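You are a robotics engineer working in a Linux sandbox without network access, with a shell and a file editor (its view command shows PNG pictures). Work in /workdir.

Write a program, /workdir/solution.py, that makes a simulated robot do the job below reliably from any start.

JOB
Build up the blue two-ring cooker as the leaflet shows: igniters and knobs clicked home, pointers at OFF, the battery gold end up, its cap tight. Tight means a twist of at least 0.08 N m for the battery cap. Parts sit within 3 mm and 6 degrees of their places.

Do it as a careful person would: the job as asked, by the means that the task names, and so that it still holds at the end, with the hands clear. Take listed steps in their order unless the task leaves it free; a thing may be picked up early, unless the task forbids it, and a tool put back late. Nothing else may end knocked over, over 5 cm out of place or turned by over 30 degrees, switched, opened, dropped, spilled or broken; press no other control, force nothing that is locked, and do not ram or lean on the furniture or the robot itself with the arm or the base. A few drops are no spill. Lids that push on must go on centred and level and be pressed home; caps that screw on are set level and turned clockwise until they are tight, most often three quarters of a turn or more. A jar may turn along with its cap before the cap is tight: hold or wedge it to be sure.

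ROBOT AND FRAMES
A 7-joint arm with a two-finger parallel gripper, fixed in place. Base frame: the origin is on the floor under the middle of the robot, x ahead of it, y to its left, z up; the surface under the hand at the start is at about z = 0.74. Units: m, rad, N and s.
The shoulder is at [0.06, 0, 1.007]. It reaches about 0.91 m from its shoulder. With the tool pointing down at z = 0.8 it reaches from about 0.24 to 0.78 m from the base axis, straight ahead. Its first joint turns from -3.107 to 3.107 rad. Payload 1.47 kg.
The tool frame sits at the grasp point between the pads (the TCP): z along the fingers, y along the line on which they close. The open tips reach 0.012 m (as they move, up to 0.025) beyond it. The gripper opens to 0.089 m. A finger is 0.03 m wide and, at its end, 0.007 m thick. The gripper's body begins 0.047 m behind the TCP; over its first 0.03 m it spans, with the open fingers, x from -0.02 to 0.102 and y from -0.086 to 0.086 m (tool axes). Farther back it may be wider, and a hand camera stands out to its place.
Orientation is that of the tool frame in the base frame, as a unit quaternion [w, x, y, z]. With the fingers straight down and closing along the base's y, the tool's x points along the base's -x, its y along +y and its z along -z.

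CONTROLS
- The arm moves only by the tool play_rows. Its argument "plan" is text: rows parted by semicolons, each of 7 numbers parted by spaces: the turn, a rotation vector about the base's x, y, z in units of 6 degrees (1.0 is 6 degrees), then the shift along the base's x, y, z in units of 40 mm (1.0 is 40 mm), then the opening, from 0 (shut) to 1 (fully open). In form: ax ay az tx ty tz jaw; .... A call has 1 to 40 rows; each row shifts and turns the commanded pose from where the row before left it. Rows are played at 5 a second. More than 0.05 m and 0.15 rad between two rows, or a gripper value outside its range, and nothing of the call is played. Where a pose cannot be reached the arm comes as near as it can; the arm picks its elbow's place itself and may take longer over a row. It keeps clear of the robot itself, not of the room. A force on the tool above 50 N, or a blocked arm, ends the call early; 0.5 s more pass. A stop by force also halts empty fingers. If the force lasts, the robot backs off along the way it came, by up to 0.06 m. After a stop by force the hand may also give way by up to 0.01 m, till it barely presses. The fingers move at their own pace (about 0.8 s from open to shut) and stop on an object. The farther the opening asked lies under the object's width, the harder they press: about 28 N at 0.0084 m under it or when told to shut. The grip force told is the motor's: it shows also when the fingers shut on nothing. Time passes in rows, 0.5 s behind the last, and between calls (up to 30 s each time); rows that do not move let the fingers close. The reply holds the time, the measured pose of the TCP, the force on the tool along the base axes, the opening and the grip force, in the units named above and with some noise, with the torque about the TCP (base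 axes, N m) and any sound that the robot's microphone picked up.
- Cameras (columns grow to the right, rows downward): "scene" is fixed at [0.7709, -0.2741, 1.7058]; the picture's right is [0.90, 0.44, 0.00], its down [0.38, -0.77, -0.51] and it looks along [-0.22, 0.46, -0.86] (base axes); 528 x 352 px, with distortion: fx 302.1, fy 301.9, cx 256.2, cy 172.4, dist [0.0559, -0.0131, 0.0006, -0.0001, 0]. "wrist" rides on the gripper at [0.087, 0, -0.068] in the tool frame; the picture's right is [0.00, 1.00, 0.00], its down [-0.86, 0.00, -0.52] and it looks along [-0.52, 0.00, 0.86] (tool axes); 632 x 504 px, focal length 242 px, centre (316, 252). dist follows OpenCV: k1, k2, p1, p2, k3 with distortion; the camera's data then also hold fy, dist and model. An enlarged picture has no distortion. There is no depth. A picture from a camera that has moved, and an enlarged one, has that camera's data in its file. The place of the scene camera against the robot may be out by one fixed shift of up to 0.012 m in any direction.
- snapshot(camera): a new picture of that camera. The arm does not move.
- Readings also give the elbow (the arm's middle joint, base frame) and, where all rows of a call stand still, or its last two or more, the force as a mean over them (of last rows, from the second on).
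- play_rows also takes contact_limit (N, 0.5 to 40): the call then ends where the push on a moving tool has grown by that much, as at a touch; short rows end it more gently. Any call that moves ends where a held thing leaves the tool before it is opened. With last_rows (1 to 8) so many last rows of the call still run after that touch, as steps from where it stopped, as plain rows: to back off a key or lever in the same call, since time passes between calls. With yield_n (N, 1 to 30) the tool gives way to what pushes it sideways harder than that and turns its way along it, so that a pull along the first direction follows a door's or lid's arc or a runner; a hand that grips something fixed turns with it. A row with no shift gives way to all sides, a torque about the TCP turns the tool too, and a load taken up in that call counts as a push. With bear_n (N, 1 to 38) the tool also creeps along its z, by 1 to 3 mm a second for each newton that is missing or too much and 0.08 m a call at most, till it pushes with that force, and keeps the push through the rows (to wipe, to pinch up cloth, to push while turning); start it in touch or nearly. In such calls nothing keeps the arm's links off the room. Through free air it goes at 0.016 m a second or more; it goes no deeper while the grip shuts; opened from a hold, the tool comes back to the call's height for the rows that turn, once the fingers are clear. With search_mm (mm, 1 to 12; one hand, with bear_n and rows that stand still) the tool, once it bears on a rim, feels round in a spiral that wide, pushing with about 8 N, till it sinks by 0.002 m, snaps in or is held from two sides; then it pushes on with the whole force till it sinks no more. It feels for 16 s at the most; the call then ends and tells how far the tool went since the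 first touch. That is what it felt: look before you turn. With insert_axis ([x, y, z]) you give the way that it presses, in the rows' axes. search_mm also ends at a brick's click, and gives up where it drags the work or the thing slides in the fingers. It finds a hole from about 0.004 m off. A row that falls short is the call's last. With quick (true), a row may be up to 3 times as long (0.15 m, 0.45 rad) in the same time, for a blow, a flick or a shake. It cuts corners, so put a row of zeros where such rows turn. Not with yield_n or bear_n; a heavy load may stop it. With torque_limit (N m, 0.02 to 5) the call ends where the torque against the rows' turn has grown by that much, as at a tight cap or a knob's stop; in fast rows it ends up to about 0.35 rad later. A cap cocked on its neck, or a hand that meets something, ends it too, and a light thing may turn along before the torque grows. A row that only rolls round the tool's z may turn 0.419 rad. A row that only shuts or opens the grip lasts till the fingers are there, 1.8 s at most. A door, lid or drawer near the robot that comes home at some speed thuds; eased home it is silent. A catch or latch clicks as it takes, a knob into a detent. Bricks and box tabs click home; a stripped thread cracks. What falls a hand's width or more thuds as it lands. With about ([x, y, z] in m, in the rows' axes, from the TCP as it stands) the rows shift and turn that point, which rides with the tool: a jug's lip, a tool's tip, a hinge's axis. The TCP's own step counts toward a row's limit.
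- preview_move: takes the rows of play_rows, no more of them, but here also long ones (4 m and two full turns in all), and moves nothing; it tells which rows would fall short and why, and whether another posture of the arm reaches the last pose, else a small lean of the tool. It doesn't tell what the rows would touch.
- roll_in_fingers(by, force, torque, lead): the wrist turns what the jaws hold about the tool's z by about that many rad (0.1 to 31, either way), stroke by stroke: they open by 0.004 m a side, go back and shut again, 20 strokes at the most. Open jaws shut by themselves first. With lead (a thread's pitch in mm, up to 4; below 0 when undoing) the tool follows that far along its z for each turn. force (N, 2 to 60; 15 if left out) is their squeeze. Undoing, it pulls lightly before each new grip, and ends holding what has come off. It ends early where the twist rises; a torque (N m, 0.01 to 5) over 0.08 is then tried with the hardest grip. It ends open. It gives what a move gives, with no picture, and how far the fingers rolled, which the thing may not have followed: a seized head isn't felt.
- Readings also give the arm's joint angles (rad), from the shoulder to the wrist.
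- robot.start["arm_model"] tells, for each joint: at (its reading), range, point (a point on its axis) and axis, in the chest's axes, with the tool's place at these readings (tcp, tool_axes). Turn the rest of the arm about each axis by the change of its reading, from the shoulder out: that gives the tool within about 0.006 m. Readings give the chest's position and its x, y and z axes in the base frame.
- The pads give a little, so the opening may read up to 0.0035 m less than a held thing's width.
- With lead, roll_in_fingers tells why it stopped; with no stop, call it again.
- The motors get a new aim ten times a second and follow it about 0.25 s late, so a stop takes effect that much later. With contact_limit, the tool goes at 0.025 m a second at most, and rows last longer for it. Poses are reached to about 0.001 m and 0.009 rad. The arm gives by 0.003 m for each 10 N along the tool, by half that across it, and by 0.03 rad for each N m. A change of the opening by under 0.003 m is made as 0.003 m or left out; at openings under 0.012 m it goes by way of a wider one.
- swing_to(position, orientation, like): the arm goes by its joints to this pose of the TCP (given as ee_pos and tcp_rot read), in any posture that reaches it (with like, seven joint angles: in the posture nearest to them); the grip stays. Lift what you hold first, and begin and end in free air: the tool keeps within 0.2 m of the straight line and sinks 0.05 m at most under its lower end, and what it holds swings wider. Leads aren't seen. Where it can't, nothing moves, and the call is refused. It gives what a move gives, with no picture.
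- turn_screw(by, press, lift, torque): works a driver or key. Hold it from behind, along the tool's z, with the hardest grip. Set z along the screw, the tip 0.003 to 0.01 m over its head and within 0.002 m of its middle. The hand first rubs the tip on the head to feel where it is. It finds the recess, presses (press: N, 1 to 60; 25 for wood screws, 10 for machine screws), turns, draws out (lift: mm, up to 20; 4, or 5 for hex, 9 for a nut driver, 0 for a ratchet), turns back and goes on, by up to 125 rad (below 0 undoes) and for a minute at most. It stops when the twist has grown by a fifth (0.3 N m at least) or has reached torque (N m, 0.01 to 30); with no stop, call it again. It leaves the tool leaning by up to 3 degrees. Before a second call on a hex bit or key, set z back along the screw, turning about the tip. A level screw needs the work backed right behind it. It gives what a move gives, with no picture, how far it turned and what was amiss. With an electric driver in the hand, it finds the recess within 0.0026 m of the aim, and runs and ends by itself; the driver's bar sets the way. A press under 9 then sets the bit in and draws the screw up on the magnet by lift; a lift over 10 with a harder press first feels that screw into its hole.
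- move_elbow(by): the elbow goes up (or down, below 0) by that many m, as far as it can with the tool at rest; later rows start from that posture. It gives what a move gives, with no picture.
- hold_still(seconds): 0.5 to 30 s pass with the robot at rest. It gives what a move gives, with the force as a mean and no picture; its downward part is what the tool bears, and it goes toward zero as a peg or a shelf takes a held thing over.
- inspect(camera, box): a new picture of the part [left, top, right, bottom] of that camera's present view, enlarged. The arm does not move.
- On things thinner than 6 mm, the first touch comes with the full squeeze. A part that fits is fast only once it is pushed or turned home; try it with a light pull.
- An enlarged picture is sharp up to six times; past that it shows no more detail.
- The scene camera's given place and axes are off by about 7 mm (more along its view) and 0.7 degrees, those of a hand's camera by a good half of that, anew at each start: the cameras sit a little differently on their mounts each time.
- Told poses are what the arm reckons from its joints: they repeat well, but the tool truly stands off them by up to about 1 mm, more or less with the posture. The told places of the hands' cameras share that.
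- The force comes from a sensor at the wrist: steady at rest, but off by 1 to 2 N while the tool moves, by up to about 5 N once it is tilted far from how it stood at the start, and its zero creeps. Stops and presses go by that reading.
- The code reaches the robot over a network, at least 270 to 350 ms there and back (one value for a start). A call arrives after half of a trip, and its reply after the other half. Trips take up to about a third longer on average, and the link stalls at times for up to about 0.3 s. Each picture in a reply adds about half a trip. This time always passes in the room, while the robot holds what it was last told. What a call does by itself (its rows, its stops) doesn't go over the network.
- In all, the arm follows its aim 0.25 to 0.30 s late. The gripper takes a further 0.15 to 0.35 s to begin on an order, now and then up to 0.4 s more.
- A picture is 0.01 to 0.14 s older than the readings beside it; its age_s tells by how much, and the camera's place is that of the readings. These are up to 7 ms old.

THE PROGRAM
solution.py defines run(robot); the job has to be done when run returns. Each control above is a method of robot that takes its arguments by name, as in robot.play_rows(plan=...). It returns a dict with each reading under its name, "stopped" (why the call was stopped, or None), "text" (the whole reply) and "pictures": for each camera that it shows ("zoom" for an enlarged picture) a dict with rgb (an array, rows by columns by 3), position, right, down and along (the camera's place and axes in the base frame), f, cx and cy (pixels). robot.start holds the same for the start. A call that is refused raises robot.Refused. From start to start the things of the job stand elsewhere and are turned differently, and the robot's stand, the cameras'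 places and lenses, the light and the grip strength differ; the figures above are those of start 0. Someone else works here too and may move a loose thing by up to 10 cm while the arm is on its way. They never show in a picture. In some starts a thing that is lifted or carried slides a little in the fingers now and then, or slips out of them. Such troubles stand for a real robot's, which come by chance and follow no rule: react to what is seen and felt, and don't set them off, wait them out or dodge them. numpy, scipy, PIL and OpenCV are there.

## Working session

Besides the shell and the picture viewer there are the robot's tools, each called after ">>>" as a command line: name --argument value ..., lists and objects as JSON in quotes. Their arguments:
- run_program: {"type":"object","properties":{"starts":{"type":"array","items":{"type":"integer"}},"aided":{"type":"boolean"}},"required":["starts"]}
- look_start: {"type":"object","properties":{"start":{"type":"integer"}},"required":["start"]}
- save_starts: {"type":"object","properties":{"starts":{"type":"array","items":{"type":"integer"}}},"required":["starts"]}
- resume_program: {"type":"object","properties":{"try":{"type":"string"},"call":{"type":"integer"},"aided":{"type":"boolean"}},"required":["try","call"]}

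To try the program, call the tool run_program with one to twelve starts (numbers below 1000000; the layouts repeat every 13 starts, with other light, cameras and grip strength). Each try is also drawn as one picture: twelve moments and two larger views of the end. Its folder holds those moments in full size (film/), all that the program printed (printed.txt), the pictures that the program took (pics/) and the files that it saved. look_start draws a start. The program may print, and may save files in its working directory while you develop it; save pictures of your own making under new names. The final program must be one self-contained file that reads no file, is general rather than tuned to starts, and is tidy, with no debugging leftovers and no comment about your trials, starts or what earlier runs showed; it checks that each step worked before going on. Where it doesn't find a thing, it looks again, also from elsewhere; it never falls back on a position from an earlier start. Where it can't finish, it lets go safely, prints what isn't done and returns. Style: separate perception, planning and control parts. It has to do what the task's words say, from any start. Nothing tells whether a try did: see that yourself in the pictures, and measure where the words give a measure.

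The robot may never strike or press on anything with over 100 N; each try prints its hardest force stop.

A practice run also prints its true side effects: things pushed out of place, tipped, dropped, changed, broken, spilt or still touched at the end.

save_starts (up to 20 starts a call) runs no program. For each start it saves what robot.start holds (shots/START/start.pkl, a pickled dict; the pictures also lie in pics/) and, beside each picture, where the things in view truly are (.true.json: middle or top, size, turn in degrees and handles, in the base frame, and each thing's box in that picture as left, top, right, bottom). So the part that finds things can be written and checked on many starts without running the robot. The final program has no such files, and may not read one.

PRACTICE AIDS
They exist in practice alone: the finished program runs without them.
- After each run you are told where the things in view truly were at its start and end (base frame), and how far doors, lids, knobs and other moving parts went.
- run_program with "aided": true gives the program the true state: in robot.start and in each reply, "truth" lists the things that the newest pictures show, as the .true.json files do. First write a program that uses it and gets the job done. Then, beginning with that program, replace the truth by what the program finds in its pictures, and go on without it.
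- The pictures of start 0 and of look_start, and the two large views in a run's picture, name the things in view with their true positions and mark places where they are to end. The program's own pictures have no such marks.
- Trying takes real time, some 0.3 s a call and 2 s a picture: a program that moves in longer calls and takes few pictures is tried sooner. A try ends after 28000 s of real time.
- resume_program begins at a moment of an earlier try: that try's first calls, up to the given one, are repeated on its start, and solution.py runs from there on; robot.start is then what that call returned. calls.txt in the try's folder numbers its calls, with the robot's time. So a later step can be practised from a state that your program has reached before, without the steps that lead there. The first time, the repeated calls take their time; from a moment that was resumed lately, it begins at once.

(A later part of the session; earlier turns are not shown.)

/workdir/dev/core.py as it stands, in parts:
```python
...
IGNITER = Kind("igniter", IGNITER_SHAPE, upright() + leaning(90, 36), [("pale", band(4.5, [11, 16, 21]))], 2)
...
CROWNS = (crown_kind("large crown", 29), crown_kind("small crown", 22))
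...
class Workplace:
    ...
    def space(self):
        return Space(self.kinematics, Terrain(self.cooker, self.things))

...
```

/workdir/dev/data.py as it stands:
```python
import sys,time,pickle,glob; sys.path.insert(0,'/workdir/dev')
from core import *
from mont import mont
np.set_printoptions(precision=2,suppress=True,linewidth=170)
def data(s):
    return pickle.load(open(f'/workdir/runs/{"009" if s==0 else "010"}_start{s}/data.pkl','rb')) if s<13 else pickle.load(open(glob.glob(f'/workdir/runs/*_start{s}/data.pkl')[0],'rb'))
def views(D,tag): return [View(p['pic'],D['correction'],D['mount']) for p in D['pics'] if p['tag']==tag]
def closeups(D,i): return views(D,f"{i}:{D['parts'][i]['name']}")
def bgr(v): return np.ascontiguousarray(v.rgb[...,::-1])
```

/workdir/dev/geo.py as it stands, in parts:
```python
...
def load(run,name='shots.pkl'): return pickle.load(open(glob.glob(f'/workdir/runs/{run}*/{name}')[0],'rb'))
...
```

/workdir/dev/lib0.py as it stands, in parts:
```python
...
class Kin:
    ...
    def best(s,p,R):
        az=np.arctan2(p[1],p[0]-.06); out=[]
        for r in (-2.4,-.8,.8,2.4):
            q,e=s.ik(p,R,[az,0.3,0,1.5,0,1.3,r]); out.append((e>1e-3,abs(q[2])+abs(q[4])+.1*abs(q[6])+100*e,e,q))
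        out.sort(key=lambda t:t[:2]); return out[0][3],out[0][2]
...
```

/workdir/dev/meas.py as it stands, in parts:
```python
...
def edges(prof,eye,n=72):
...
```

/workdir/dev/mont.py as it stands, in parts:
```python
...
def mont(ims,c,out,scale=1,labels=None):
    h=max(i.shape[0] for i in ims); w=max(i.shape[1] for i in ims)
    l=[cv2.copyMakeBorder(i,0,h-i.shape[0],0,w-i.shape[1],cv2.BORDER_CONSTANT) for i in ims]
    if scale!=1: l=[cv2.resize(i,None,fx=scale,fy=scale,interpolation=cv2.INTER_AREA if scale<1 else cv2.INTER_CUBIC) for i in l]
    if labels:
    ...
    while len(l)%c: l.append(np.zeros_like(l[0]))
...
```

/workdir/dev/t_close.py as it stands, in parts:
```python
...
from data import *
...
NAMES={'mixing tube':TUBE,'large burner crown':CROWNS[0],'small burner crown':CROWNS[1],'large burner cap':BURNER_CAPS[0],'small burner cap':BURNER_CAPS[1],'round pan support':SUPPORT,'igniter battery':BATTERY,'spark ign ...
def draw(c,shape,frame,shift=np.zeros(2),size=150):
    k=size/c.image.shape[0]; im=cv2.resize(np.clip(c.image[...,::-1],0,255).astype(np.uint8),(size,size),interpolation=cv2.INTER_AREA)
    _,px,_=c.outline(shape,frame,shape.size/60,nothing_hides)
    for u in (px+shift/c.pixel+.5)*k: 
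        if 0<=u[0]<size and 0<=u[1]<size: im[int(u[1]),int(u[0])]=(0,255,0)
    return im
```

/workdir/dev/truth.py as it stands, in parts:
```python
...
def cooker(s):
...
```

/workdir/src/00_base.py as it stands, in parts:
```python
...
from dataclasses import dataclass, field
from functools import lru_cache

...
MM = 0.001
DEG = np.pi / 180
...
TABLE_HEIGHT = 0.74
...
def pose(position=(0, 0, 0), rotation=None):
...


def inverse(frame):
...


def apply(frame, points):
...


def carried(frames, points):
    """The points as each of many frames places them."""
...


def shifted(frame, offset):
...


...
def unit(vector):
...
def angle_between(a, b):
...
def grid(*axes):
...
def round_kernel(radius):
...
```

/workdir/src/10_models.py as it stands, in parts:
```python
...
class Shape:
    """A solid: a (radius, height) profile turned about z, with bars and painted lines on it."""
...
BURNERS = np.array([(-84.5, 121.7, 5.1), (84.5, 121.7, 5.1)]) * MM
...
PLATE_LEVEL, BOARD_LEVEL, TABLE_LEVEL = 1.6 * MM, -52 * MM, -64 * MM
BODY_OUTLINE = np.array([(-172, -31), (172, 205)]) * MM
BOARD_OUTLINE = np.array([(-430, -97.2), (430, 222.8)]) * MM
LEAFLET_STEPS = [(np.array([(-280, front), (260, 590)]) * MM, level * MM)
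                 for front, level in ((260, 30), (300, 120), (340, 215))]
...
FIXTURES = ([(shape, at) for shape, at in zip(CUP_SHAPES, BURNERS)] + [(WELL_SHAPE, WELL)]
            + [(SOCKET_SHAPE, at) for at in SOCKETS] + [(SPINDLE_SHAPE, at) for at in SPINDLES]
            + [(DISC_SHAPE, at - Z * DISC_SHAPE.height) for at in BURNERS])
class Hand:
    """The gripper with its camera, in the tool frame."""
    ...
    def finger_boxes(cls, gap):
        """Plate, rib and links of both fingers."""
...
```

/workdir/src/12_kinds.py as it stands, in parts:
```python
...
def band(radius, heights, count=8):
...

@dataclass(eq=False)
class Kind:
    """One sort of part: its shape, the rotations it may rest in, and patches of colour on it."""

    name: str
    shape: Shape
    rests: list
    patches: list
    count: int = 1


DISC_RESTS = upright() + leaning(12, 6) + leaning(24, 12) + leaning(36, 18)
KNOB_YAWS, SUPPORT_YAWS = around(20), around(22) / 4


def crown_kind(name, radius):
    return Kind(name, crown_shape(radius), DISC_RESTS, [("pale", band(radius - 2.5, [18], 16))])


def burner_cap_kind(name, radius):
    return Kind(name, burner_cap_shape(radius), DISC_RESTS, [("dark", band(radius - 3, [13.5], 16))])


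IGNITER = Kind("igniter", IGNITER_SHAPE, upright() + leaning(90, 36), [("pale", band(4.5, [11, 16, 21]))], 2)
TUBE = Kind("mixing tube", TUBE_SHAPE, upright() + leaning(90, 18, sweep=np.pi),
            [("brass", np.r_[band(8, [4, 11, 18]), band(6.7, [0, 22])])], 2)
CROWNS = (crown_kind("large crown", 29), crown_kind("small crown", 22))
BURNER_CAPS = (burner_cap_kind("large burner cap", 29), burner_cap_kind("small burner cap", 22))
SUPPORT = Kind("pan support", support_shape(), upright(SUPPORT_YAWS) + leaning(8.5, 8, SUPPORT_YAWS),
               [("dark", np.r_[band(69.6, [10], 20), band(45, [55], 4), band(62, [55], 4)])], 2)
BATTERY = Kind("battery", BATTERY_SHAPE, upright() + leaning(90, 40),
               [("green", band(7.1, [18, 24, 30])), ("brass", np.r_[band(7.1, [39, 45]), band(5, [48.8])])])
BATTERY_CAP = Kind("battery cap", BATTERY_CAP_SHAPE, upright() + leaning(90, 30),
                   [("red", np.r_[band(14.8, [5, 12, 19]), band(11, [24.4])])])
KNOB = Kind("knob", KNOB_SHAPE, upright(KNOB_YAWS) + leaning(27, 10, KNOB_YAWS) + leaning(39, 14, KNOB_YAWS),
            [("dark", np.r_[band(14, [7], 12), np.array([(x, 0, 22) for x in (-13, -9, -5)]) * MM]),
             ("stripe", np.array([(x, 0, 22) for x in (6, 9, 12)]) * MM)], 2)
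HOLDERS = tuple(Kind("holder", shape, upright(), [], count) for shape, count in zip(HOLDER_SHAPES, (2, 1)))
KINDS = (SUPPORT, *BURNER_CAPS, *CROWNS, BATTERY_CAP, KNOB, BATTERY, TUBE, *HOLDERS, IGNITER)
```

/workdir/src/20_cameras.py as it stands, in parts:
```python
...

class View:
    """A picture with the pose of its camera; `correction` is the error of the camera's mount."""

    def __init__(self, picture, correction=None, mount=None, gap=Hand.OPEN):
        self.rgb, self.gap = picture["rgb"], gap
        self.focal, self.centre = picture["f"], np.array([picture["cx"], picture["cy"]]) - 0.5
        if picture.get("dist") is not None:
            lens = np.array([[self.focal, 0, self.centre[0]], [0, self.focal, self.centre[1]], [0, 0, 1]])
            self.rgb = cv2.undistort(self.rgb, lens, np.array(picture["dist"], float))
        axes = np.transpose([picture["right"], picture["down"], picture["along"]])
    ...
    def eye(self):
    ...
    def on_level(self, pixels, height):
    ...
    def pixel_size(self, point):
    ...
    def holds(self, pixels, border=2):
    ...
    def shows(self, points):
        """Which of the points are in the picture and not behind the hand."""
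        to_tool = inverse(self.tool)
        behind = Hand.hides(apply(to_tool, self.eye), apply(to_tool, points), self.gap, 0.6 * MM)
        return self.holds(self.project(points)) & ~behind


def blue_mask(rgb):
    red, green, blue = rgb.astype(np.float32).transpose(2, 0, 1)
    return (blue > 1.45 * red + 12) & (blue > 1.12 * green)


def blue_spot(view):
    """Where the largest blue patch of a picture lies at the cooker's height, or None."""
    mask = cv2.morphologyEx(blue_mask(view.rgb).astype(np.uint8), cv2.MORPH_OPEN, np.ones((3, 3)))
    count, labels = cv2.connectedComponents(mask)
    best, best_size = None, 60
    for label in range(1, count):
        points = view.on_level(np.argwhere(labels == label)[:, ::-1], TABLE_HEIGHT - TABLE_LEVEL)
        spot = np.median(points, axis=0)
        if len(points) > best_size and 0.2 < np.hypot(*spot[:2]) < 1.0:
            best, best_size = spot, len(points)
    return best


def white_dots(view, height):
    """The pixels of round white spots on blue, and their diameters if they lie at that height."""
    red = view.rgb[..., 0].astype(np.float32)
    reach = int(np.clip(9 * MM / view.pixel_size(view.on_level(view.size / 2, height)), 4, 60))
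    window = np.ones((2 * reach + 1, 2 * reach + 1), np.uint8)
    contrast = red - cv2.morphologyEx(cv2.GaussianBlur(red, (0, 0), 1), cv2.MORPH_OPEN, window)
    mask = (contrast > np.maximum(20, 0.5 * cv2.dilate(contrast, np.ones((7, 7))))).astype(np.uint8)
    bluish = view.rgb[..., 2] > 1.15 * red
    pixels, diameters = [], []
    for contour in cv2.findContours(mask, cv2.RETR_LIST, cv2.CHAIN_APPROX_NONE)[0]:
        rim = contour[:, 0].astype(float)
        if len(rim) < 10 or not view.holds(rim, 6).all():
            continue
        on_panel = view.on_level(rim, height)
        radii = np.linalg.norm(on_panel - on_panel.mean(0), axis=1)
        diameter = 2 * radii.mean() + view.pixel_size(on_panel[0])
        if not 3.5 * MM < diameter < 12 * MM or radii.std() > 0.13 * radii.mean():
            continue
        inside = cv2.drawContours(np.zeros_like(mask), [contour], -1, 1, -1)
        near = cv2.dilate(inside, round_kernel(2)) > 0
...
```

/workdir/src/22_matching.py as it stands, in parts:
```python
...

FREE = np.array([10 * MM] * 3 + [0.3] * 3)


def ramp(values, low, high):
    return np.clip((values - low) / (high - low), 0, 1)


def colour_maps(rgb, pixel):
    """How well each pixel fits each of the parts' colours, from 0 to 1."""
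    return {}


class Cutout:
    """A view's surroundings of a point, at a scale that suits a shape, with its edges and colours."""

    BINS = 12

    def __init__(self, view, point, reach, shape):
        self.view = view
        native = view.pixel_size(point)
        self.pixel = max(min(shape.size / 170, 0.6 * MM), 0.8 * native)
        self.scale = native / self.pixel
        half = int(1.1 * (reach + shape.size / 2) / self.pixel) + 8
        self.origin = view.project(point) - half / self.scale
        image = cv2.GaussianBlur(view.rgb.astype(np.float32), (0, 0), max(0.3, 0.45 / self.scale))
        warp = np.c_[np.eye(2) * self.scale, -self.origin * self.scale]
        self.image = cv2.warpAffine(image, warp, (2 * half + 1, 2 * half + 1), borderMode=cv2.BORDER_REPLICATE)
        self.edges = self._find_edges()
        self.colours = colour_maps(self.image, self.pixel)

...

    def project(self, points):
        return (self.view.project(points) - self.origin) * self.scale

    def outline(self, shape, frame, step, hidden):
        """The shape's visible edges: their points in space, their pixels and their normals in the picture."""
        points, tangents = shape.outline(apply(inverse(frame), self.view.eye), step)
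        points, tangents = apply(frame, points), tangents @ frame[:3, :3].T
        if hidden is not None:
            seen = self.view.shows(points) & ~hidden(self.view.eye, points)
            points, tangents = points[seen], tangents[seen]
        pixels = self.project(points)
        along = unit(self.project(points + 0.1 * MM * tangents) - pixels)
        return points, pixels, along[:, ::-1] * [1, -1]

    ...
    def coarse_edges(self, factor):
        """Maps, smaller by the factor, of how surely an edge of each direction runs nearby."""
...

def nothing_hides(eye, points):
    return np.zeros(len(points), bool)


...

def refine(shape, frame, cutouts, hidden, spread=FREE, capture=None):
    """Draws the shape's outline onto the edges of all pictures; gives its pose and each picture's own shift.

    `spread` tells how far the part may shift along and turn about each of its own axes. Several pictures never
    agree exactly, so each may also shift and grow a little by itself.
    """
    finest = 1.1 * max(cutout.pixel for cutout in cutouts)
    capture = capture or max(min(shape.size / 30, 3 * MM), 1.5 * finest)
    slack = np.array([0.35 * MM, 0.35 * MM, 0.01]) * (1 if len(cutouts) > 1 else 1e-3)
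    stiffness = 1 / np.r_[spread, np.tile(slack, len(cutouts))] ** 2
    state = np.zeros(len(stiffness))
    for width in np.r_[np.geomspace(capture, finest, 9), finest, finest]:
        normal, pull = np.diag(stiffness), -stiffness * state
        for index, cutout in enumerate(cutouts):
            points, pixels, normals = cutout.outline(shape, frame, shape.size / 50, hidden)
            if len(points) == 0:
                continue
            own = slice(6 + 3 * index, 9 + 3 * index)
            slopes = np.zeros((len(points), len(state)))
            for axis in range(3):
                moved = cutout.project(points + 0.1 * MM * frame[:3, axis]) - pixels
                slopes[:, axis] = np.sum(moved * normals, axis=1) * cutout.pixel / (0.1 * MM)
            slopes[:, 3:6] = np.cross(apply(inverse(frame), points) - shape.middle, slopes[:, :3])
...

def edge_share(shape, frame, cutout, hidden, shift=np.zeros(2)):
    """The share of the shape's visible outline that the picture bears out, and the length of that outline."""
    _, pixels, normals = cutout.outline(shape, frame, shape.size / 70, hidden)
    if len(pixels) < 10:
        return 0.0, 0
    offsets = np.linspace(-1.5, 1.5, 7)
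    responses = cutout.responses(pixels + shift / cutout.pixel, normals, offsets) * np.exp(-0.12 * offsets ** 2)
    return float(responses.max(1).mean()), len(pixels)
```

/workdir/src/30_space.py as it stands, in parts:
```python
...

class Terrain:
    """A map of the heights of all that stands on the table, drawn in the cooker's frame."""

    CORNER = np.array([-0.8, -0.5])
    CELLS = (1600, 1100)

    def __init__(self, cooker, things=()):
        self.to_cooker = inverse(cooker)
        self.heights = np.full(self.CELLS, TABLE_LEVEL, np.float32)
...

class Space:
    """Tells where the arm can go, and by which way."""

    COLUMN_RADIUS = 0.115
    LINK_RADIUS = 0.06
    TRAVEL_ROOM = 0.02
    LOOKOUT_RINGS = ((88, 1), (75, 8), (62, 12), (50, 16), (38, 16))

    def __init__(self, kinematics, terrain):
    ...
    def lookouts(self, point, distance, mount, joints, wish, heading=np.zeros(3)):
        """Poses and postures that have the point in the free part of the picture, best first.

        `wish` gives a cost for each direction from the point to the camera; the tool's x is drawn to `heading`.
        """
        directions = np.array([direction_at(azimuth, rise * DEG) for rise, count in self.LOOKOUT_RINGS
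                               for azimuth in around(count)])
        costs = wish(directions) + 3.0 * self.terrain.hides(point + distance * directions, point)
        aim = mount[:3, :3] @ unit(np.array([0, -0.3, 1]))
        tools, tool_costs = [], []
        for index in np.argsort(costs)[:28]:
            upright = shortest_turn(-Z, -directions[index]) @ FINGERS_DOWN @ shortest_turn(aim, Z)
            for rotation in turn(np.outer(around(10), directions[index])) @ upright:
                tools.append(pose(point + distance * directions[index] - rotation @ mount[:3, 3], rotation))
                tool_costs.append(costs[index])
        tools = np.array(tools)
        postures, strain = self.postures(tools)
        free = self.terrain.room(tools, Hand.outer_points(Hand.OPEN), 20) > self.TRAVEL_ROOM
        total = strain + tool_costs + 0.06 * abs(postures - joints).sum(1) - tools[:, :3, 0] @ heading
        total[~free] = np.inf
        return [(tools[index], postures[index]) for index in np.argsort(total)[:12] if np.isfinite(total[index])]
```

```bash
cd /workdir; python3 - <<'E'
s=open('/workdir/src/22_matching.py').read()
a=s.index('def colour_maps('); b=s.index('class Cutout:')
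s=s[:a]+s[b:]
a=s.index('def ramp('); b=s.index('class Cutout:')
s=s[:a]+s[b:]
a=s.index('        image = cv2.GaussianBlur(view.rgb'); b=s.index('    def project(self, points):')
s=s[:a]+'''        self.side = 2 * half + 1
        self.edges = find_edges(self.resampled(view.rgb))

    def resampled(self, image):
        image = cv2.GaussianBlur(image.astype(np.float32), (0, 0), max(0.3, 0.45 / self.scale))
        warp = np.c_[np.eye(2) * self.scale, -self.origin * self.scale]
        return cv2.warpAffine(image, warp, (self.side, self.side), borderMode=cv2.BORDER_REPLICATE)

'''+s[b:]
s=s.replace("with its edges and colours.","with the edges in them.")
a=s.index('def nothing_hides'); b=s.index('def refine(')
s=s[:a]+'''def visible_patches(kind, frame, eye):
    """The colours of a part that face the eye, each with its points in space."""
    own_eye = apply(inverse(frame), eye)
    return [(colour, apply(frame, points[kind.shape.shows(own_eye, points)])) for colour, points in kind.patches]


def rough_poses(kind, cutouts, point, reach, levels, rests):
    """For each rotation, the best pose in which the part rests on one of the levels near the point; best first."""
    shape = kind.shape
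    cell = min(shape.size / 45, 2.2 * MM)
    across = np.arange(-reach, reach + cell / 2, cell)
    offsets = grid(across, across, np.array(levels) - levels[0])
    layers = []
    for cutout in cutouts:
        factor = max(1, round(cell / cutout.pixel))
        colours = [cv2.blur(cutout.resampled(cutout.view.colours[colour]), (factor, factor))[::factor, ::factor]
                   for colour, _ in kind.patches]
        layers.append((cutout, factor, np.array([*cutout.coarse_edges(factor), *colours])))
    found = []
    for rotation in rests:
        middle = np.r_[point[:2], levels[0] - ((shape.sparse - shape.middle) @ rotation[2]).min()]
        frame = pose(middle - rotation @ shape.middle, rotation)
        total = 0
        for cutout, factor, maps in layers:
            _, pixels, normals = cutout.outline(shape, frame, 2 * cell, None)
            layer = np.round(np.arctan2(normals[:, 1], normals[:, 0]) / np.pi * cutout.BINS).astype(int) % cutout.BINS
            weights = np.full(len(layer), 1 / len(layer))
            for index, (_, points) in enumerate(visible_patches(kind, frame, cutout.view.eye)):
                pixels, layer = np.r_[pixels, cutout.project(points)], np.r_[layer, [cutout.BINS + index] * len(points)]
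                weights = np.r_[weights, np.full(len(points), COLOUR_WEIGHT / len(kind.patches) / max(1, len(points)))]
            shifts = np.round((cutout.project(middle + offsets) - cutout.project(middle)) / factor).astype(int)
            low = shifts.min(0)
            windows = sliding_window_view(maps, np.ptp(shifts, axis=0)[::-1] + 1, axis=(1, 2))
            corners = np.clip(np.round(pixels / factor).astype(int) + low, 0, np.array(windows.shape[2:0:-1]) - 1)
            scores = np.tensordot(weights.astype(np.float32), windows[layer.astype(int), *corners.T[::-1]], 1)
            total = total + scores[*(shifts - low).T[::-1]]
        found.append((total.max(), shifted(frame, offsets[total.argmax()])))
    return [frame for _, frame in sorted(found, key=lambda entry: -entry[0])]


'''+s[b:]
s=s.replace("def refine(shape, frame, cutouts, hidden,","def refine(shape, frame, cutouts, terrain,").replace("shape.size / 50, hidden)","shape.size / 50, terrain)")
s=s.replace("def outline(self, shape, frame, step, hidden):","def outline(self, shape, frame, step, terrain):")
s=s.replace('''        if hidden is not None:
            seen = self.view.shows(points) & ~hidden(self.view.eye, points)''','''        if terrain is not None:
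            seen = self.view.shows(points) & ~terrain.hides(self.view.eye, points)''')
s=s.replace('''pixels and their normals in the picture."""''','''pixels and their normals in the picture.

        With a terrain, those that it or the hand hides are left out.
        """''')
s=s.replace("FREE = np.array([10 * MM] * 3 + [0.3] * 3)\n","FREE = np.array([10 * MM] * 3 + [0.3] * 3)\nCOLOUR_WEIGHT = 0.25\n")
a=s.index('def edge_share(')
s=s[:a]+'''@dataclass
class Match:
    """A part's pose, with the shares of its outline and of its colours that the pictures bear out."""

    frame: np.ndarray
    edges: float
    colours: float

    @property
    def score(self):
        return self.edges + COLOUR_WEIGHT * self.colours


def rate(kind, frame, cutouts, shifts, terrain):
    shape, offsets = kind.shape, np.linspace(-1.5, 1.5, 7)
    responses, whole, colours = [], 0, {colour: [] for colour, _ in kind.patches}
    for cutout, shift in zip(cutouts, shifts):
        view = cutout.view
        whole += len(cutout.outline(shape, frame, shape.size / 70, None)[0])
        _, pixels, normals = cutout.outline(shape, frame, shape.size / 70, terrain)
        if len(pixels):
            near = cutout.responses(pixels + shift / cutout.pixel, normals, offsets) * np.exp(-0.12 * offsets ** 2)
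            responses += list(near.max(1))
        for colour, points in visible_patches(kind, frame, view.eye):
            pixels = view.project(points[view.shows(points) & ~terrain.hides(view.eye, points)])
            colours[colour] += list(view.colours[colour][*np.round(pixels).astype(int).T[::-1]])
    shares = [np.mean(values) if values else 0.3 for values in colours.values()]
    return Match(frame, np.sum(responses) / max(len(responses), 0.35 * whole), np.mean(shares) if shares else 0.5)


def best_match(kind, frames, cutouts, terrain, spread=FREE, capture=None):
    fits = [refine(kind.shape, frame, cutouts, terrain, spread, capture) for frame in frames]
    return max((rate(kind, frame, cutouts, shifts, terrain) for frame, shifts in fits), key=lambda match: match.score)


def locate(kind, views, point, reach, terrain, rests=None):
    """The pose of a part of that kind near the point that fits the pictures best."""
    cutouts = [Cutout(view, point, reach, kind.shape) for view in views]
    levels = terrain.levels_near(point, reach + kind.shape.size / 2)
    frames = rough_poses(kind, cutouts, point, reach, levels, rests or kind.rests)
    return best_match(kind, frames[:5], cutouts, terrain)


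def likely_spots(kind, views, terrain, area):
    """Where the pictures show the colour, or else the busy edges, of a part of that kind; likeliest first."""
    shape, cell = kind.shape, 2 * MM
    axes = [np.arange(low, high, cell) for low, high in area.T]
    points = terrain.on_ground(grid(*axes)).reshape(len(axes[0]), len(axes[1]), 3) + Z * kind.showiest_height
    radius = max(shape.radius, 8 * MM) / cell
    inner = round_kernel(round(radius)).astype(np.float32)
    if kind is SUPPORT:
        inner -= np.pad(round_kernel(round(radius) - 4), 4)
    outer = round_kernel(round(radius) + 7).astype(np.float32) - np.pad(round_kernel(round(radius) + 3), 4)
    total, weight = np.zeros(points.shape[:2]), np.zeros(points.shape[:2])
    for view in views:
        pixels = view.project(points).astype(np.float32)
        seen = view.holds(pixels, 12) & (cv2.remap(view.hand_mask, pixels, None, cv2.INTER_NEAREST) == 0)
        colour = sum(view.colours[colour] for colour, _ in kind.patches[:1 + (kind is BATTERY)]) + 0 * view.detail
        colour, detail = (cv2.remap(cv2.blur(layer, (3, 3)), pixels, None, cv2.INTER_LINEAR) * seen
                          for layer in (colour, view.detail))
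        standing_out = cv2.filter2D(colour, -1, inner / inner.sum()) - cv2.filter2D(colour, -1, outer / outer.sum())
        total += seen * (standing_out + cv2.filter2D(detail, -1, inner / inner.sum()))
        weight += seen
    likeness = total / (weight + 0.3) * (terrain.clearance(points, 4) > kind.showiest_height - 4 * MM)
    peaks = (likeness == cv2.dilate(likeness, round_kernel(max(8, round(radius / 2))))) & (likeness > 0.03)
    return points[peaks][np.argsort(-likeness[peaks])]


def find_parts(kind, count, views, terrain, area, ruled_out=()):
    """Up to `count` matches of that kind in the area of the cooker's frame, best first."""
    matches = []
    spots = [spot for spot in likely_spots(kind, views, terrain, area)
             if all(np.linalg.norm((spot - other)[:2]) > 12 * MM for other in ruled_out)]
    for spot in spots[:6 + 2 * count]:
        good = [view for view in views if view.shows(spot[None])[0] and not terrain.hides(view.eye, spot[None])[0]]
        good.sort(key=lambda view: np.abs(view.project(spot) / view.size - 0.5).max())
        if good and all(np.linalg.norm((spot - kind.middle(other.frame))[:2]) > kind.shape.radius for other in matches):
            matches.append(locate(kind, good[:2], spot, 9 * MM + 0.1 * kind.shape.size, terrain))
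            matches.sort(key=lambda match: -match.score)
            if len(matches) >= count and matches[count - 1].score > kind.sure_score:
                break
    return matches


'''
open('/workdir/src/22_matching.py','w').write(s)

s=open('/workdir/src/20_cameras.py').read()
s=s.replace('''class View:
''','''def ramp(values, low, high):
    return np.clip((values - low) / (high - low), 0, 1)


def find_edges(image):
    """Per pixel: how surely a sharp edge runs there, times 1 and times the cosine and sine of its doubled angle."""
    smooth = cv2.GaussianBlur(np.log(image.astype(np.float32) + 45), (0, 0), 0.8)
    across, down = (cv2.Sobel(smooth, cv2.CV_32F, *order, scale=1 / 8) for order in ((1, 0), (0, 1)))
    cosine, sine = (across ** 2 - down ** 2).mean(2), (2 * across * down).mean(2)
    size = np.sqrt(np.hypot(cosine, sine)) + 1e-6
    sharp = np.maximum(0, size - 0.8 * cv2.GaussianBlur(size, (0, 0), 2.5))
    noise = max(0.004, 1.6 * float(np.median(size)))
    strength = sharp ** 2 / (sharp ** 2 + noise ** 2) * (size / cv2.dilate(size, np.ones((3, 3)))) ** 2
    return np.dstack([strength, strength * cosine / size ** 2, strength * sine / size ** 2])


class View:
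''')
s=s.replace('''& ~behind

''','''& ~behind

    @cached_property
    def hand_mask(self):
        mask = np.zeros(self.size[::-1], np.uint8)
        for box in Hand.finger_boxes(self.gap)[[0, 1, 4, 5]]:
            corners = self.project(apply(self.tool, grid(*box.T))).astype(np.int32)
            cv2.fillConvexPoly(mask, cv2.convexHull(corners), 1)
        return cv2.dilate(mask, np.ones((15, 15)))

    @cached_property
    def table_pixel(self):
        return self.pixel_size(self.on_level(self.size / 2, TABLE_HEIGHT))

    @cached_property
    def colours(self):
        """How well each pixel fits each of the parts' colours, from 0 to 1, in the light of its surroundings."""
        image = cv2.GaussianBlur(self.rgb, (0, 0), 0.8)
        window = 2 * int(np.clip(0.06 / self.table_pixel / 8, 4, 40)) + 1
        small = cv2.resize(image, None, fx=1 / 8, fy=1 / 8, interpolation=cv2.INTER_AREA)
        small = cv2.medianBlur(cv2.copyMakeBorder(small, *[window] * 4, cv2.BORDER_REFLECT), window)
        surroundings = cv2.resize(small[window:-window, window:-window], tuple(self.size))
        levels = np.log(image.astype(np.float32) + 20)
        relative = levels - np.log(surroundings.astype(np.float32) + 20)
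        reddish, yellowish = levels[..., 0] - levels[..., 1], levels[..., 1] - levels[..., 2]
        cooler, lighter = relative[..., 2] - relative[..., 0], relative.mean(2)
        grey = ramp(reddish, 0.24, 0.14) * ramp(yellowish, 0.24, 0.14) * ramp(yellowish, -0.5, -0.3)
        return {"red": ramp(reddish, 0.3, 0.45) * ramp(yellowish, 0.4, 0.25),
                "brass": ramp(yellowish, 0.27, 0.45) * ramp(reddish, 0.02, 0.12),
                "green": ramp(yellowish - reddish, 0.12, 0.26) * ramp(reddish, 0.14, 0.06),
                "dark": grey * ramp(lighter, -0.25, -0.55),
                "pale": grey * ramp(cooler, 0.02, 0.14) * ramp(lighter, -0.5, -0.25),
                "white": grey * ramp(lighter, -0.15, 0.15)}

    @cached_property
    def detail(self):
        """How much sharp edge runs in several directions near each pixel; a straight edge counts for nothing."""
        strength, cosine, sine = cv2.GaussianBlur(find_edges(self.rgb), (0, 0), 5 * MM / self.table_pixel).T
        return 2 * (strength - np.hypot(cosine, sine)).T.copy()

''')
open('/workdir/src/20_cameras.py','w').write(s)

s=open('/workdir/src/00_base.py').read()
s=s.replace("import lru_cache","import cached_property, lru_cache")
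open('/workdir/src/00_base.py','w').write(s)

s=open('/workdir/src/12_kinds.py').read()
s=s.replace('"stripe"','"white"').replace('''    count: int = 1

''','''    count: int = 1
    showiest_height: float = 12 * MM
    sure_score: float = 0.6

    def middle(self, frame):
        return apply(frame, self.shape.middle)

''').replace('''[("pale", band(4.5, [11, 16, 21]))], 2)''','''[("pale", band(4.55, [11, 16, 21]))], 2, 5 * MM)''').replace("band(8, [4","band(8.03, [4").replace("band(6.7, [0, 22])","band(6.7, [0, 22.1])").replace("band(7.1,","band(7,").replace("14.8, [5","14.6, [5").replace("[24.4]","[24.1]").replace("band(69.6, [10], 20), band(45, [55], 4), band(62, [55], 4)","band(70, [10.1], 20), band(45, [54.3], 4), band(62, [54.3], 4)").replace("band(5, [48.8])])])","band(5, [48.8])])],\n               showiest_height=25 * MM)")
open('/workdir/src/12_kinds.py','w').write(s)

s=open('/workdir/src/30_space.py').read()
a=s.index('class Terrain:'); b=s.index('class Space:')
s=s[:a]+s[b:]
s=s.replace("3.0 * self.terrain.hides(point + distance * directions, point)","3.0 * self.terrain.hides(point + distance * directions, point + 2 * MM * Z, 2)")
open('/workdir/src/30_space.py','w').write(s)
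E
cat > src/14_terrain.py <<'E'
class Terrain:
    """A map of the heights of all that stands on the table, drawn in the cooker's frame."""

    CORNER = np.array([-0.8, -0.5])
    CELLS = (1600, 1100)
    SIGHT_STEPS = np.geomspace(1.5 * MM, 0.13, 26)

    def __init__(self, cooker, things=()):
        self.cooker, self.to_cooker = cooker, inverse(cooker)
        self.ground = np.full(self.CELLS, TABLE_LEVEL, np.float32)
        for outline, level in ((BOARD_OUTLINE, BOARD_LEVEL), (BODY_OUTLINE, PLATE_LEVEL)):
            self.ground[self._block(outline)] = level
        heights = self.ground.copy()
        for outline, level in LEAFLET_STEPS:
            heights[self._block(outline)] = level
        clouds = [shape.cloud + at for shape, at in FIXTURES]
        points = np.vstack(clouds + [apply(self.to_cooker @ frame, shape.cloud) for shape, frame in things])
        np.maximum.at(heights, self._cells(points), points[:, 2].astype(np.float32))
        self._widened = {0: cv2.morphologyEx(heights, cv2.MORPH_CLOSE, np.ones((3, 3)))}

    def _cells(self, points):
        cells = np.clip(((points[..., :2] - self.CORNER) / MM + 0.5).astype(int), 0, np.array(self.CELLS) - 1)
        return cells[..., 0], cells[..., 1]

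    def _block(self, outline):
        return tuple(slice(first, last + 1) for first, last in self._cells(outline))

    def on_ground(self, places):
        """The points on the table, the board or the cooker at these places of the cooker's frame."""
        return apply(self.cooker, np.c_[places, self.ground[self._cells(places)]])

    def levels_near(self, point, distance):
        place = apply(self.to_cooker, point)[:2]
        levels = np.unique(self.ground[self._block(np.array([place - distance, place + distance]))])
        if abs(levels[-1] - PLATE_LEVEL) < MM:
            levels = np.r_[levels, BURNERS[0, 2]] if self.ground[self._cells(place)] == levels[-1] else levels[:-1]
        return levels + self.cooker[2, 3]

    def clearance(self, points, spread=0):
        """How high the points stand over all that lies within `spread` millimetres of them."""
        if spread not in self._widened:
            kernel = round_kernel(spread) if spread < 8 else np.ones((2 * spread + 1, 2 * spread + 1), np.uint8)
            self._widened[spread] = cv2.dilate(self._widened[0], kernel)
        points = apply(self.to_cooker, points)
        return points[..., 2] - self._widened[spread][self._cells(points)]

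    def room(self, tools, points, spread):
        """The least clearance of points that ride on the tool, for each of the tool's poses."""
        return self.clearance(carried(tools, points), spread).min(1)

    def hides(self, eyes, points, spread=0):
        """Whether something stands between the eyes and the points."""
        sight = points[..., None, :] + unit(eyes - points)[:, None] * self.SIGHT_STEPS[:, None]
        return (self.clearance(sight, spread) < -0.5 * MM).any(1)


E
python3 dev/build.py; cd dev; python3 - <<'E'
s=open('t_close.py').read()
s=s.replace("k=size/c.image.shape[0]; im=cv2.resize(np.clip(c.image[...,::-1],0,255)","k=size/c.side; im=cv2.resize(np.clip(c.resampled(c.view.rgb)[...,::-1],0,255)").replace("nothing_hides","None")
s+='''
GT=pickle.load(open('/workdir/dev/gt.pkl','rb'))
def gt(s): return [(NAMES[n],g,i) for s_,n,g,i,_ in GT if s_==s]
def turn_err(k,a,b):
    e=angle_between(a[:3,2],b[:3,2])
    if k is TUBE: e=min(e,np.pi-e)
    if k is KNOB: e=max(e,angle_between(a[:3,0],b[:3,0]))
    if k is SUPPORT: e=max(e,min(angle_between(a[:3,0],s*b[:3,j]) for s in(1,-1) for j in(0,1)))
    return e/DEG
'''
open('t_close.py','w').write(s)
E
cat > t4.py <<'E'
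from t_close import *
AREA=np.array([(-.62,-.2),(.62,.36)])
def one(s):
    D=data(s); V=views(D,'survey'); G=gt(s); things=[(Shape([(0,0),(1,0),(1,1)],[[(-172,-31,0),(172,205,1)]]),D['cooker'])][:0]; out=[]; t0=time.time()
    for k in KINDS:
        T=Terrain(D['cooker'],things); M=find_parts(k,k.count,V,T,AREA)
        for r,m in enumerate(M):
            c=[(np.linalg.norm(k.middle(g)-k.middle(m.frame))*1000,turn_err(k,g,m.frame)) for kk,g,_ in G if kk is k]; d,a=min(c) if c else (-1,0)
            out.append(dict(s=s,k=k.name+('%d'%k.count if k in HOLDERS else ''),r=r,take=r<k.count,m=m,d=d,a=a,pos=apply(inverse(D['cooker']),k.middle(m.frame))*1000))
        things+=[(k.shape,m.frame) for m in M[:k.count]]
    print(s,round(time.time()-t0),end='; ',flush=True)
    return out
if __name__=='__main__':
    R=sum(Pool(2).map(one,range(13),1),[]); pickle.dump(R,open('t4.pkl','wb')); print()
    for n in dict.fromkeys(x['k'] for x in R):
        r=[x for x in R if x['k']==n]; ok=[x for x in r if x['d']<5 and (x['take'] or x['d']>=0)]; no=[x for x in r if not (x['d']<5 and (x['take'] or x['d']>=0))]
        print(f"{n:18s} ok {len(ok)} score {np.percentile([x['m'].score for x in ok],[0,10,50])} edge {np.percentile([x['m'].edges for x in ok],[0,50])} col {np.percentile([x['m'].colours for x in ok],[0,50])} d {np.percentile([x['d'] for x in ok],[50,100])} | false {len(no)} {np.sort([x['m'].score for x in no])[-3:]}")
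    for x in R:
        if x['take'] and (x['d']>5 or x['a']>15): print(x['s'],x['k'],x['r'],'score %.2f e %.2f c %.2f d %.1f a %.0f'%(x['m'].score,x['m'].edges,x['m'].colours,x['d'],x['a']),x['pos'].round())
    for s in range(13): print(s,[tuple(x['pos'].round().astype(int).tolist())+(round(float(x['m'].score),2),) for x in R if x['s']==s and 'holder' in x['k'] and x['take']])
E
export OMP_NUM_THREADS=1 OPENBLAS_NUM_THREADS=1; time python3 t4.py
```

```text
built 1177 lines
0 24; 1 25; 2 25; 3 28; 4 30; 5 27; 7 25; 6 37; 8 27; 9 24; 10 26; 11 23; 12 26; 
pan support        ok 26 score [0.78 0.8  0.84] edge [0.57 0.63] col [0.69 0.86] d [0.96 1.68] | false 0 []
large burner cap   ok 13 score [0.9  0.91 0.92] edge [0.68 0.72] col [0.78 0.83] d [0.89 2.03] | false 0 []
small burner cap   ok 13 score [0.88 0.91 0.97] edge [0.72 0.73] col [0.64 0.9 ] d [1.05 3.21] | false 0 []
large crown        ok 12 score [0.8  0.83 0.88] edge [0.59 0.66] col [0.68 0.89] d [0.74 1.18] | false 8 [0.31 0.39 0.83]
small crown        ok 10 score [0.73 0.79 0.84] edge [0.55 0.64] col [0.62 0.78] d [0.95 2.58] | false 39 [0.49 0.5  0.52]
battery cap        ok 13 score [0.73 0.79 0.85] edge [0.54 0.61] col [0.75 0.88] d [0.84 2.38] | false 0 []
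knob               ok 25 score [0.71 0.73 0.79] edge [0.46 0.55] col [0.77 0.95] d [0.86 1.73] | false 10 [0.4  0.42 0.82]
battery            ok 13 score [0.63 0.65 0.79] edge [0.47 0.61] col [0.37 0.74] d [0.75 3.13] | false 21 [0.42 0.55 0.58]
mixing tube        ok 25 score [0.62 0.68 0.82] edge [0.46 0.64] col [0.21 0.78] d [0.82 2.17] | false 2 [0.52 0.66]
holder2            ok 26 score [0.37 0.46 0.56] edge [0.24 0.43] col [0.5 0.5] d [-1. -1.] | false 93 [0.5  0.54 0.56]
holder1            ok 13 score [0.27 0.36 0.57] edge [0.14 0.44] col [0.5 0.5] d [-1. -1.] | false 54 [0.38 0.39 0.4 ]
igniter            ok 18 score [0.41 0.49 0.6 ] edge [0.25 0.39] col [0.61 0.91] d [1.24 3.21] | false 110 [0.57 0.59 0.6 ]
0 knob 0 score 0.82 e 0.57 c 1.00 d 345.5 a 124 [ 143. -105.  -44.]
0 igniter 1 score 0.57 e 0.32 c 1.00 d 452.1 a 124 [267. 360. -60.]
1 igniter 0 score 0.53 e 0.28 c 1.00 d 384.3 a 163 [420. 206. -57.]
1 igniter 1 score 0.49 e 0.24 c 1.00 d 212.8 a 154 [-436. -170.  -61.]
2 large crown 0 score 0.83 e 0.61 c 0.87 d 6.4 a 15 [-443.  -37.  -54.]
2 igniter 1 score 0.60 e 0.36 c 0.94 d 3.2 a 176 [-203. -105.  -59.]
3 igniter 1 score 0.42 e 0.31 c 0.43 d 332.6 a 13 [  6. 216. -45.]
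4 small crown 0 score 0.35 e 0.21 c 0.56 d 283.2 a 42 [410. 200. -43.]
4 igniter 1 score 0.54 e 0.33 c 0.83 d 218.4 a 53 [-419.  -73.  -56.]
6 igniter 0 score 0.60 e 0.38 c 0.88 d 271.1 a 88 [  30. -158.  -72.]
6 igniter 1 score 0.56 e 0.33 c 0.92 d 121.6 a 118 [161. -86. -56.]
7 igniter 1 score 0.45 e 0.23 c 0.90 d 139.7 a 121 [-126.  -87.  -52.]
8 small crown 0 score 0.52 e 0.32 c 0.79 d 783.9 a 6 [-423.  -45.  -42.]
9 mixing tube 1 score 0.66 e 0.44 c 0.87 d 5.1 a 1 [ 291. -116.  -61.]
9 igniter 1 score 0.51 e 0.26 c 1.00 d 125.5 a 90 [ 230. -191.  -63.]
11 igniter 1 score 0.56 e 0.36 c 0.82 d 110.9 a 89 [-220. -153.  -66.]
12 small crown 0 score 0.38 e 0.19 c 0.76 d 729.8 a 16 [-319.  -85.  -40.]
12 igniter 1 score 0.43 e 0.20 c 0.91 d 255.4 a 115 [-487. -144.  -55.]
0 [(-63, -73, -44, 0.46), (-108, 139, 26, 0.37), (-5, 4, 8, 0.44)]
1 [(-1, 4, 8, 0.7), (223, -58, -44, 0.48), (-60, -72, -45, 0.76)]
2 [(0, 4, 8, 0.68), (319, 42, -46, 0.49), (-60, -72, -45, 0.73)]
3 [(-4, 2, 17, 0.75), (-226, -58, -47, 0.69), (297, -96, -44, 0.51)]
4 [(1, 4, 8, 0.66), (-225, -57, -46, 0.5), (-60, -72, -48, 0.57)]
5 [(0, 4, 8, 0.68), (-58, -73, -45, 0.45), (-76, 124, 0, 0.35)]
6 [(1, 4, 8, 0.68), (-225, -57, -45, 0.5), (-60, -72, -45, 0.81)]
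7 [(0, 4, 8, 0.68), (-225, -57, -46, 0.55), (-61, -72, -45, 0.76)]
8 [(225, -57, -47, 0.59), (-2, 5, 5, 0.54), (82, 114, 10, 0.46)]
9 [(1, 5, 5, 0.56), (223, -58, -44, 0.49), (80, 114, 10, 0.38)]
10 [(-6, 1, 16, 0.52), (224, -88, -50, 0.47), (-60, -73, -44, 0.77)]
11 [(-226, -57, -47, 0.63), (225, -57, -47, 0.56), (-60, -72, -45, 0.79)]
12 [(-1, 5, 7, 0.62), (-60, -68, -45, 0.43), (395, -155, -63, 0.27)]
real	3m6.137s
user	5m44.391s
sys	0m1.486s
```

```bash
cd /workdir/dev; cat > t5.py <<'E'
from t_close import *
R=pickle.load(open('t4.pkl','rb'))
ims=[];lab=[]
for s,k in ((4,CROWNS[1]),(8,CROWNS[1]),(12,CROWNS[1]),(0,IGNITER),(1,IGNITER),(3,IGNITER),(4,IGNITER),(6,IGNITER),(7,IGNITER),(9,IGNITER),(11,IGNITER),(12,IGNITER)):
    D=data(s); V=views(D,'survey')
    for kk,g,_ in gt(s):
        if kk is k and not any(x['s']==s and x['k']==k.name and np.linalg.norm(k.middle(x['m'].frame)-k.middle(g))<.005 and x['take'] for x in R):
            p=k.middle(g); tried=[round(x['m'].score,2) for x in R if x['s']==s and x['k']==k.name and np.linalg.norm(k.middle(x['m'].frame)-p)<.015]
            row=[]
            for v in [v for v in V if v.shows(p[None])[0]][:2]:
                c=Cutout(v,p,.025,k.shape); f=lambda im:cv2.resize(np.clip(im,0,255).astype(np.uint8),(120,120))
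                row+=[f(c.resampled(v.rgb)[...,::-1]),f(np.dstack([c.resampled(v.colours['pale'])*255,c.edges[...,0]*200,c.resampled(v.detail)*600]))]
            ims.append(np.hstack(row)); lab.append(f'{s} {tried} {(apply(inverse(D["cooker"]),p)*1000).round()}')
mont(ims,3,'a.png',1,lab)
E
python3 t5.py
```

```text
(no output)
```

View /workdir/dev/a.png

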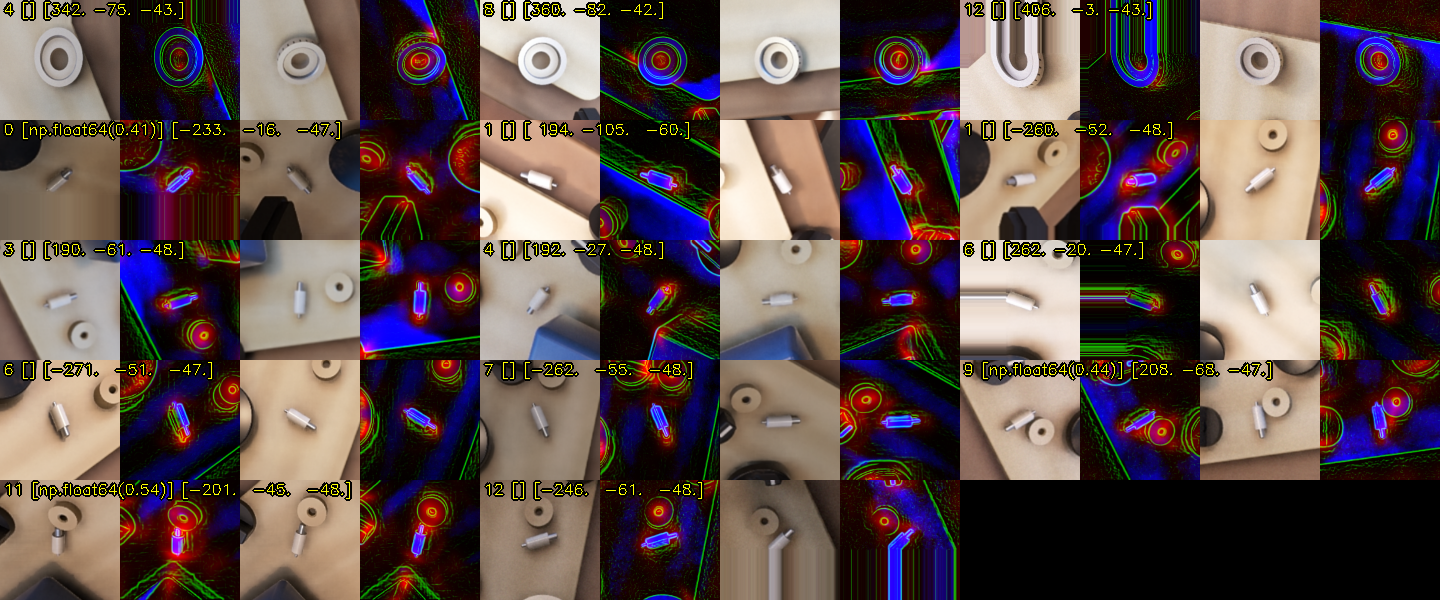

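```bash
cd /workdir/dev; cat > t6.py <<'E'
from t_close import *
for name,at,p in(('small',(-225,-57.5),dict(ri=2.9,R=10,H=14,c=1)),('small',(225,-57.5),dict(ri=2.9,R=10,H=14,c=1)),('big',(-60,-72.3),dict(ri=7.9,R=13,H=14,c=1))):
    mk=lambda p:Shape([(p['ri'],0),(p['R'],0),(p['R'],p['H']),(p['ri'],p['H'])])
    items=[]
    for s in (1,2,3,6,7,11,12):
        D=data(s); f=D['cooker']@pose([at[0]*MM,at[1]*MM,BOARD_LEVEL]); sh=mk(p); pt=apply(f,sh.middle)
        V=[v for v in (View(q['pic'],D['correction'],D['mount']) for q in D['pics']) if v.shows(apply(f,sh.sparse)).all() and v.pixel_size(pt)<.00062 and not Terrain(D['cooker']).hides(v.eye,pt[None])[0]]
        V=sorted(V,key=lambda v:v.pixel_size(pt))[:4]
        items.append([f,[Cutout(v,pt,5*MM,sh) for v in V],None,D['cooker']])
    def score(sh): return np.mean([c.responses(px+x/c.pixel,nm,np.array([-.7,0,.7])).mean() for f,C,S,_ in items for c,x in zip(C,S) for _,px,nm in [c.outline(sh,f,sh.size/70,None)]])
    for it in range(4):
        for I in items: I[0],I[2]=refine(mk(p),I[0],I[1],None,[.003,.003,.0003,1e-4,1e-4,1e-4],capture=.0015)
        for key in ('R','ri','H'):
            ds=np.arange(-8,9)*(.5 if it==0 else .1); p[key]=round(float(p[key]+ds[np.argmax([score(mk({**p,key:max(1,p[key]+d)})) for d in ds])]),2)
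    P=np.array([apply(inverse(I[3]),I[0][:3,3]) for I in items])*1000
    print(name,p,score(mk(p)),np.median(P,0),P.std(0))
E
python3 t6.py
```

```text
small {'ri': -3.5, 'R': 11.0, 'H': 9.7, 'c': 1} 0.3763200135815181 [-225.25  -57.22  -53.35] [0.17 0.21 0.3 ]
small {'ri': -3.5, 'R': 11.0, 'H': 9.3, 'c': 1} 0.3966367275353356 [225.05 -57.18 -52.54] [0.33 0.17 0.21]
big {'ri': 7.8, 'R': 13.0, 'H': 13.8, 'c': 1} 0.3934423011668961 [-60.37 -72.3  -52.05] [0.23 0.1  0.29]
```

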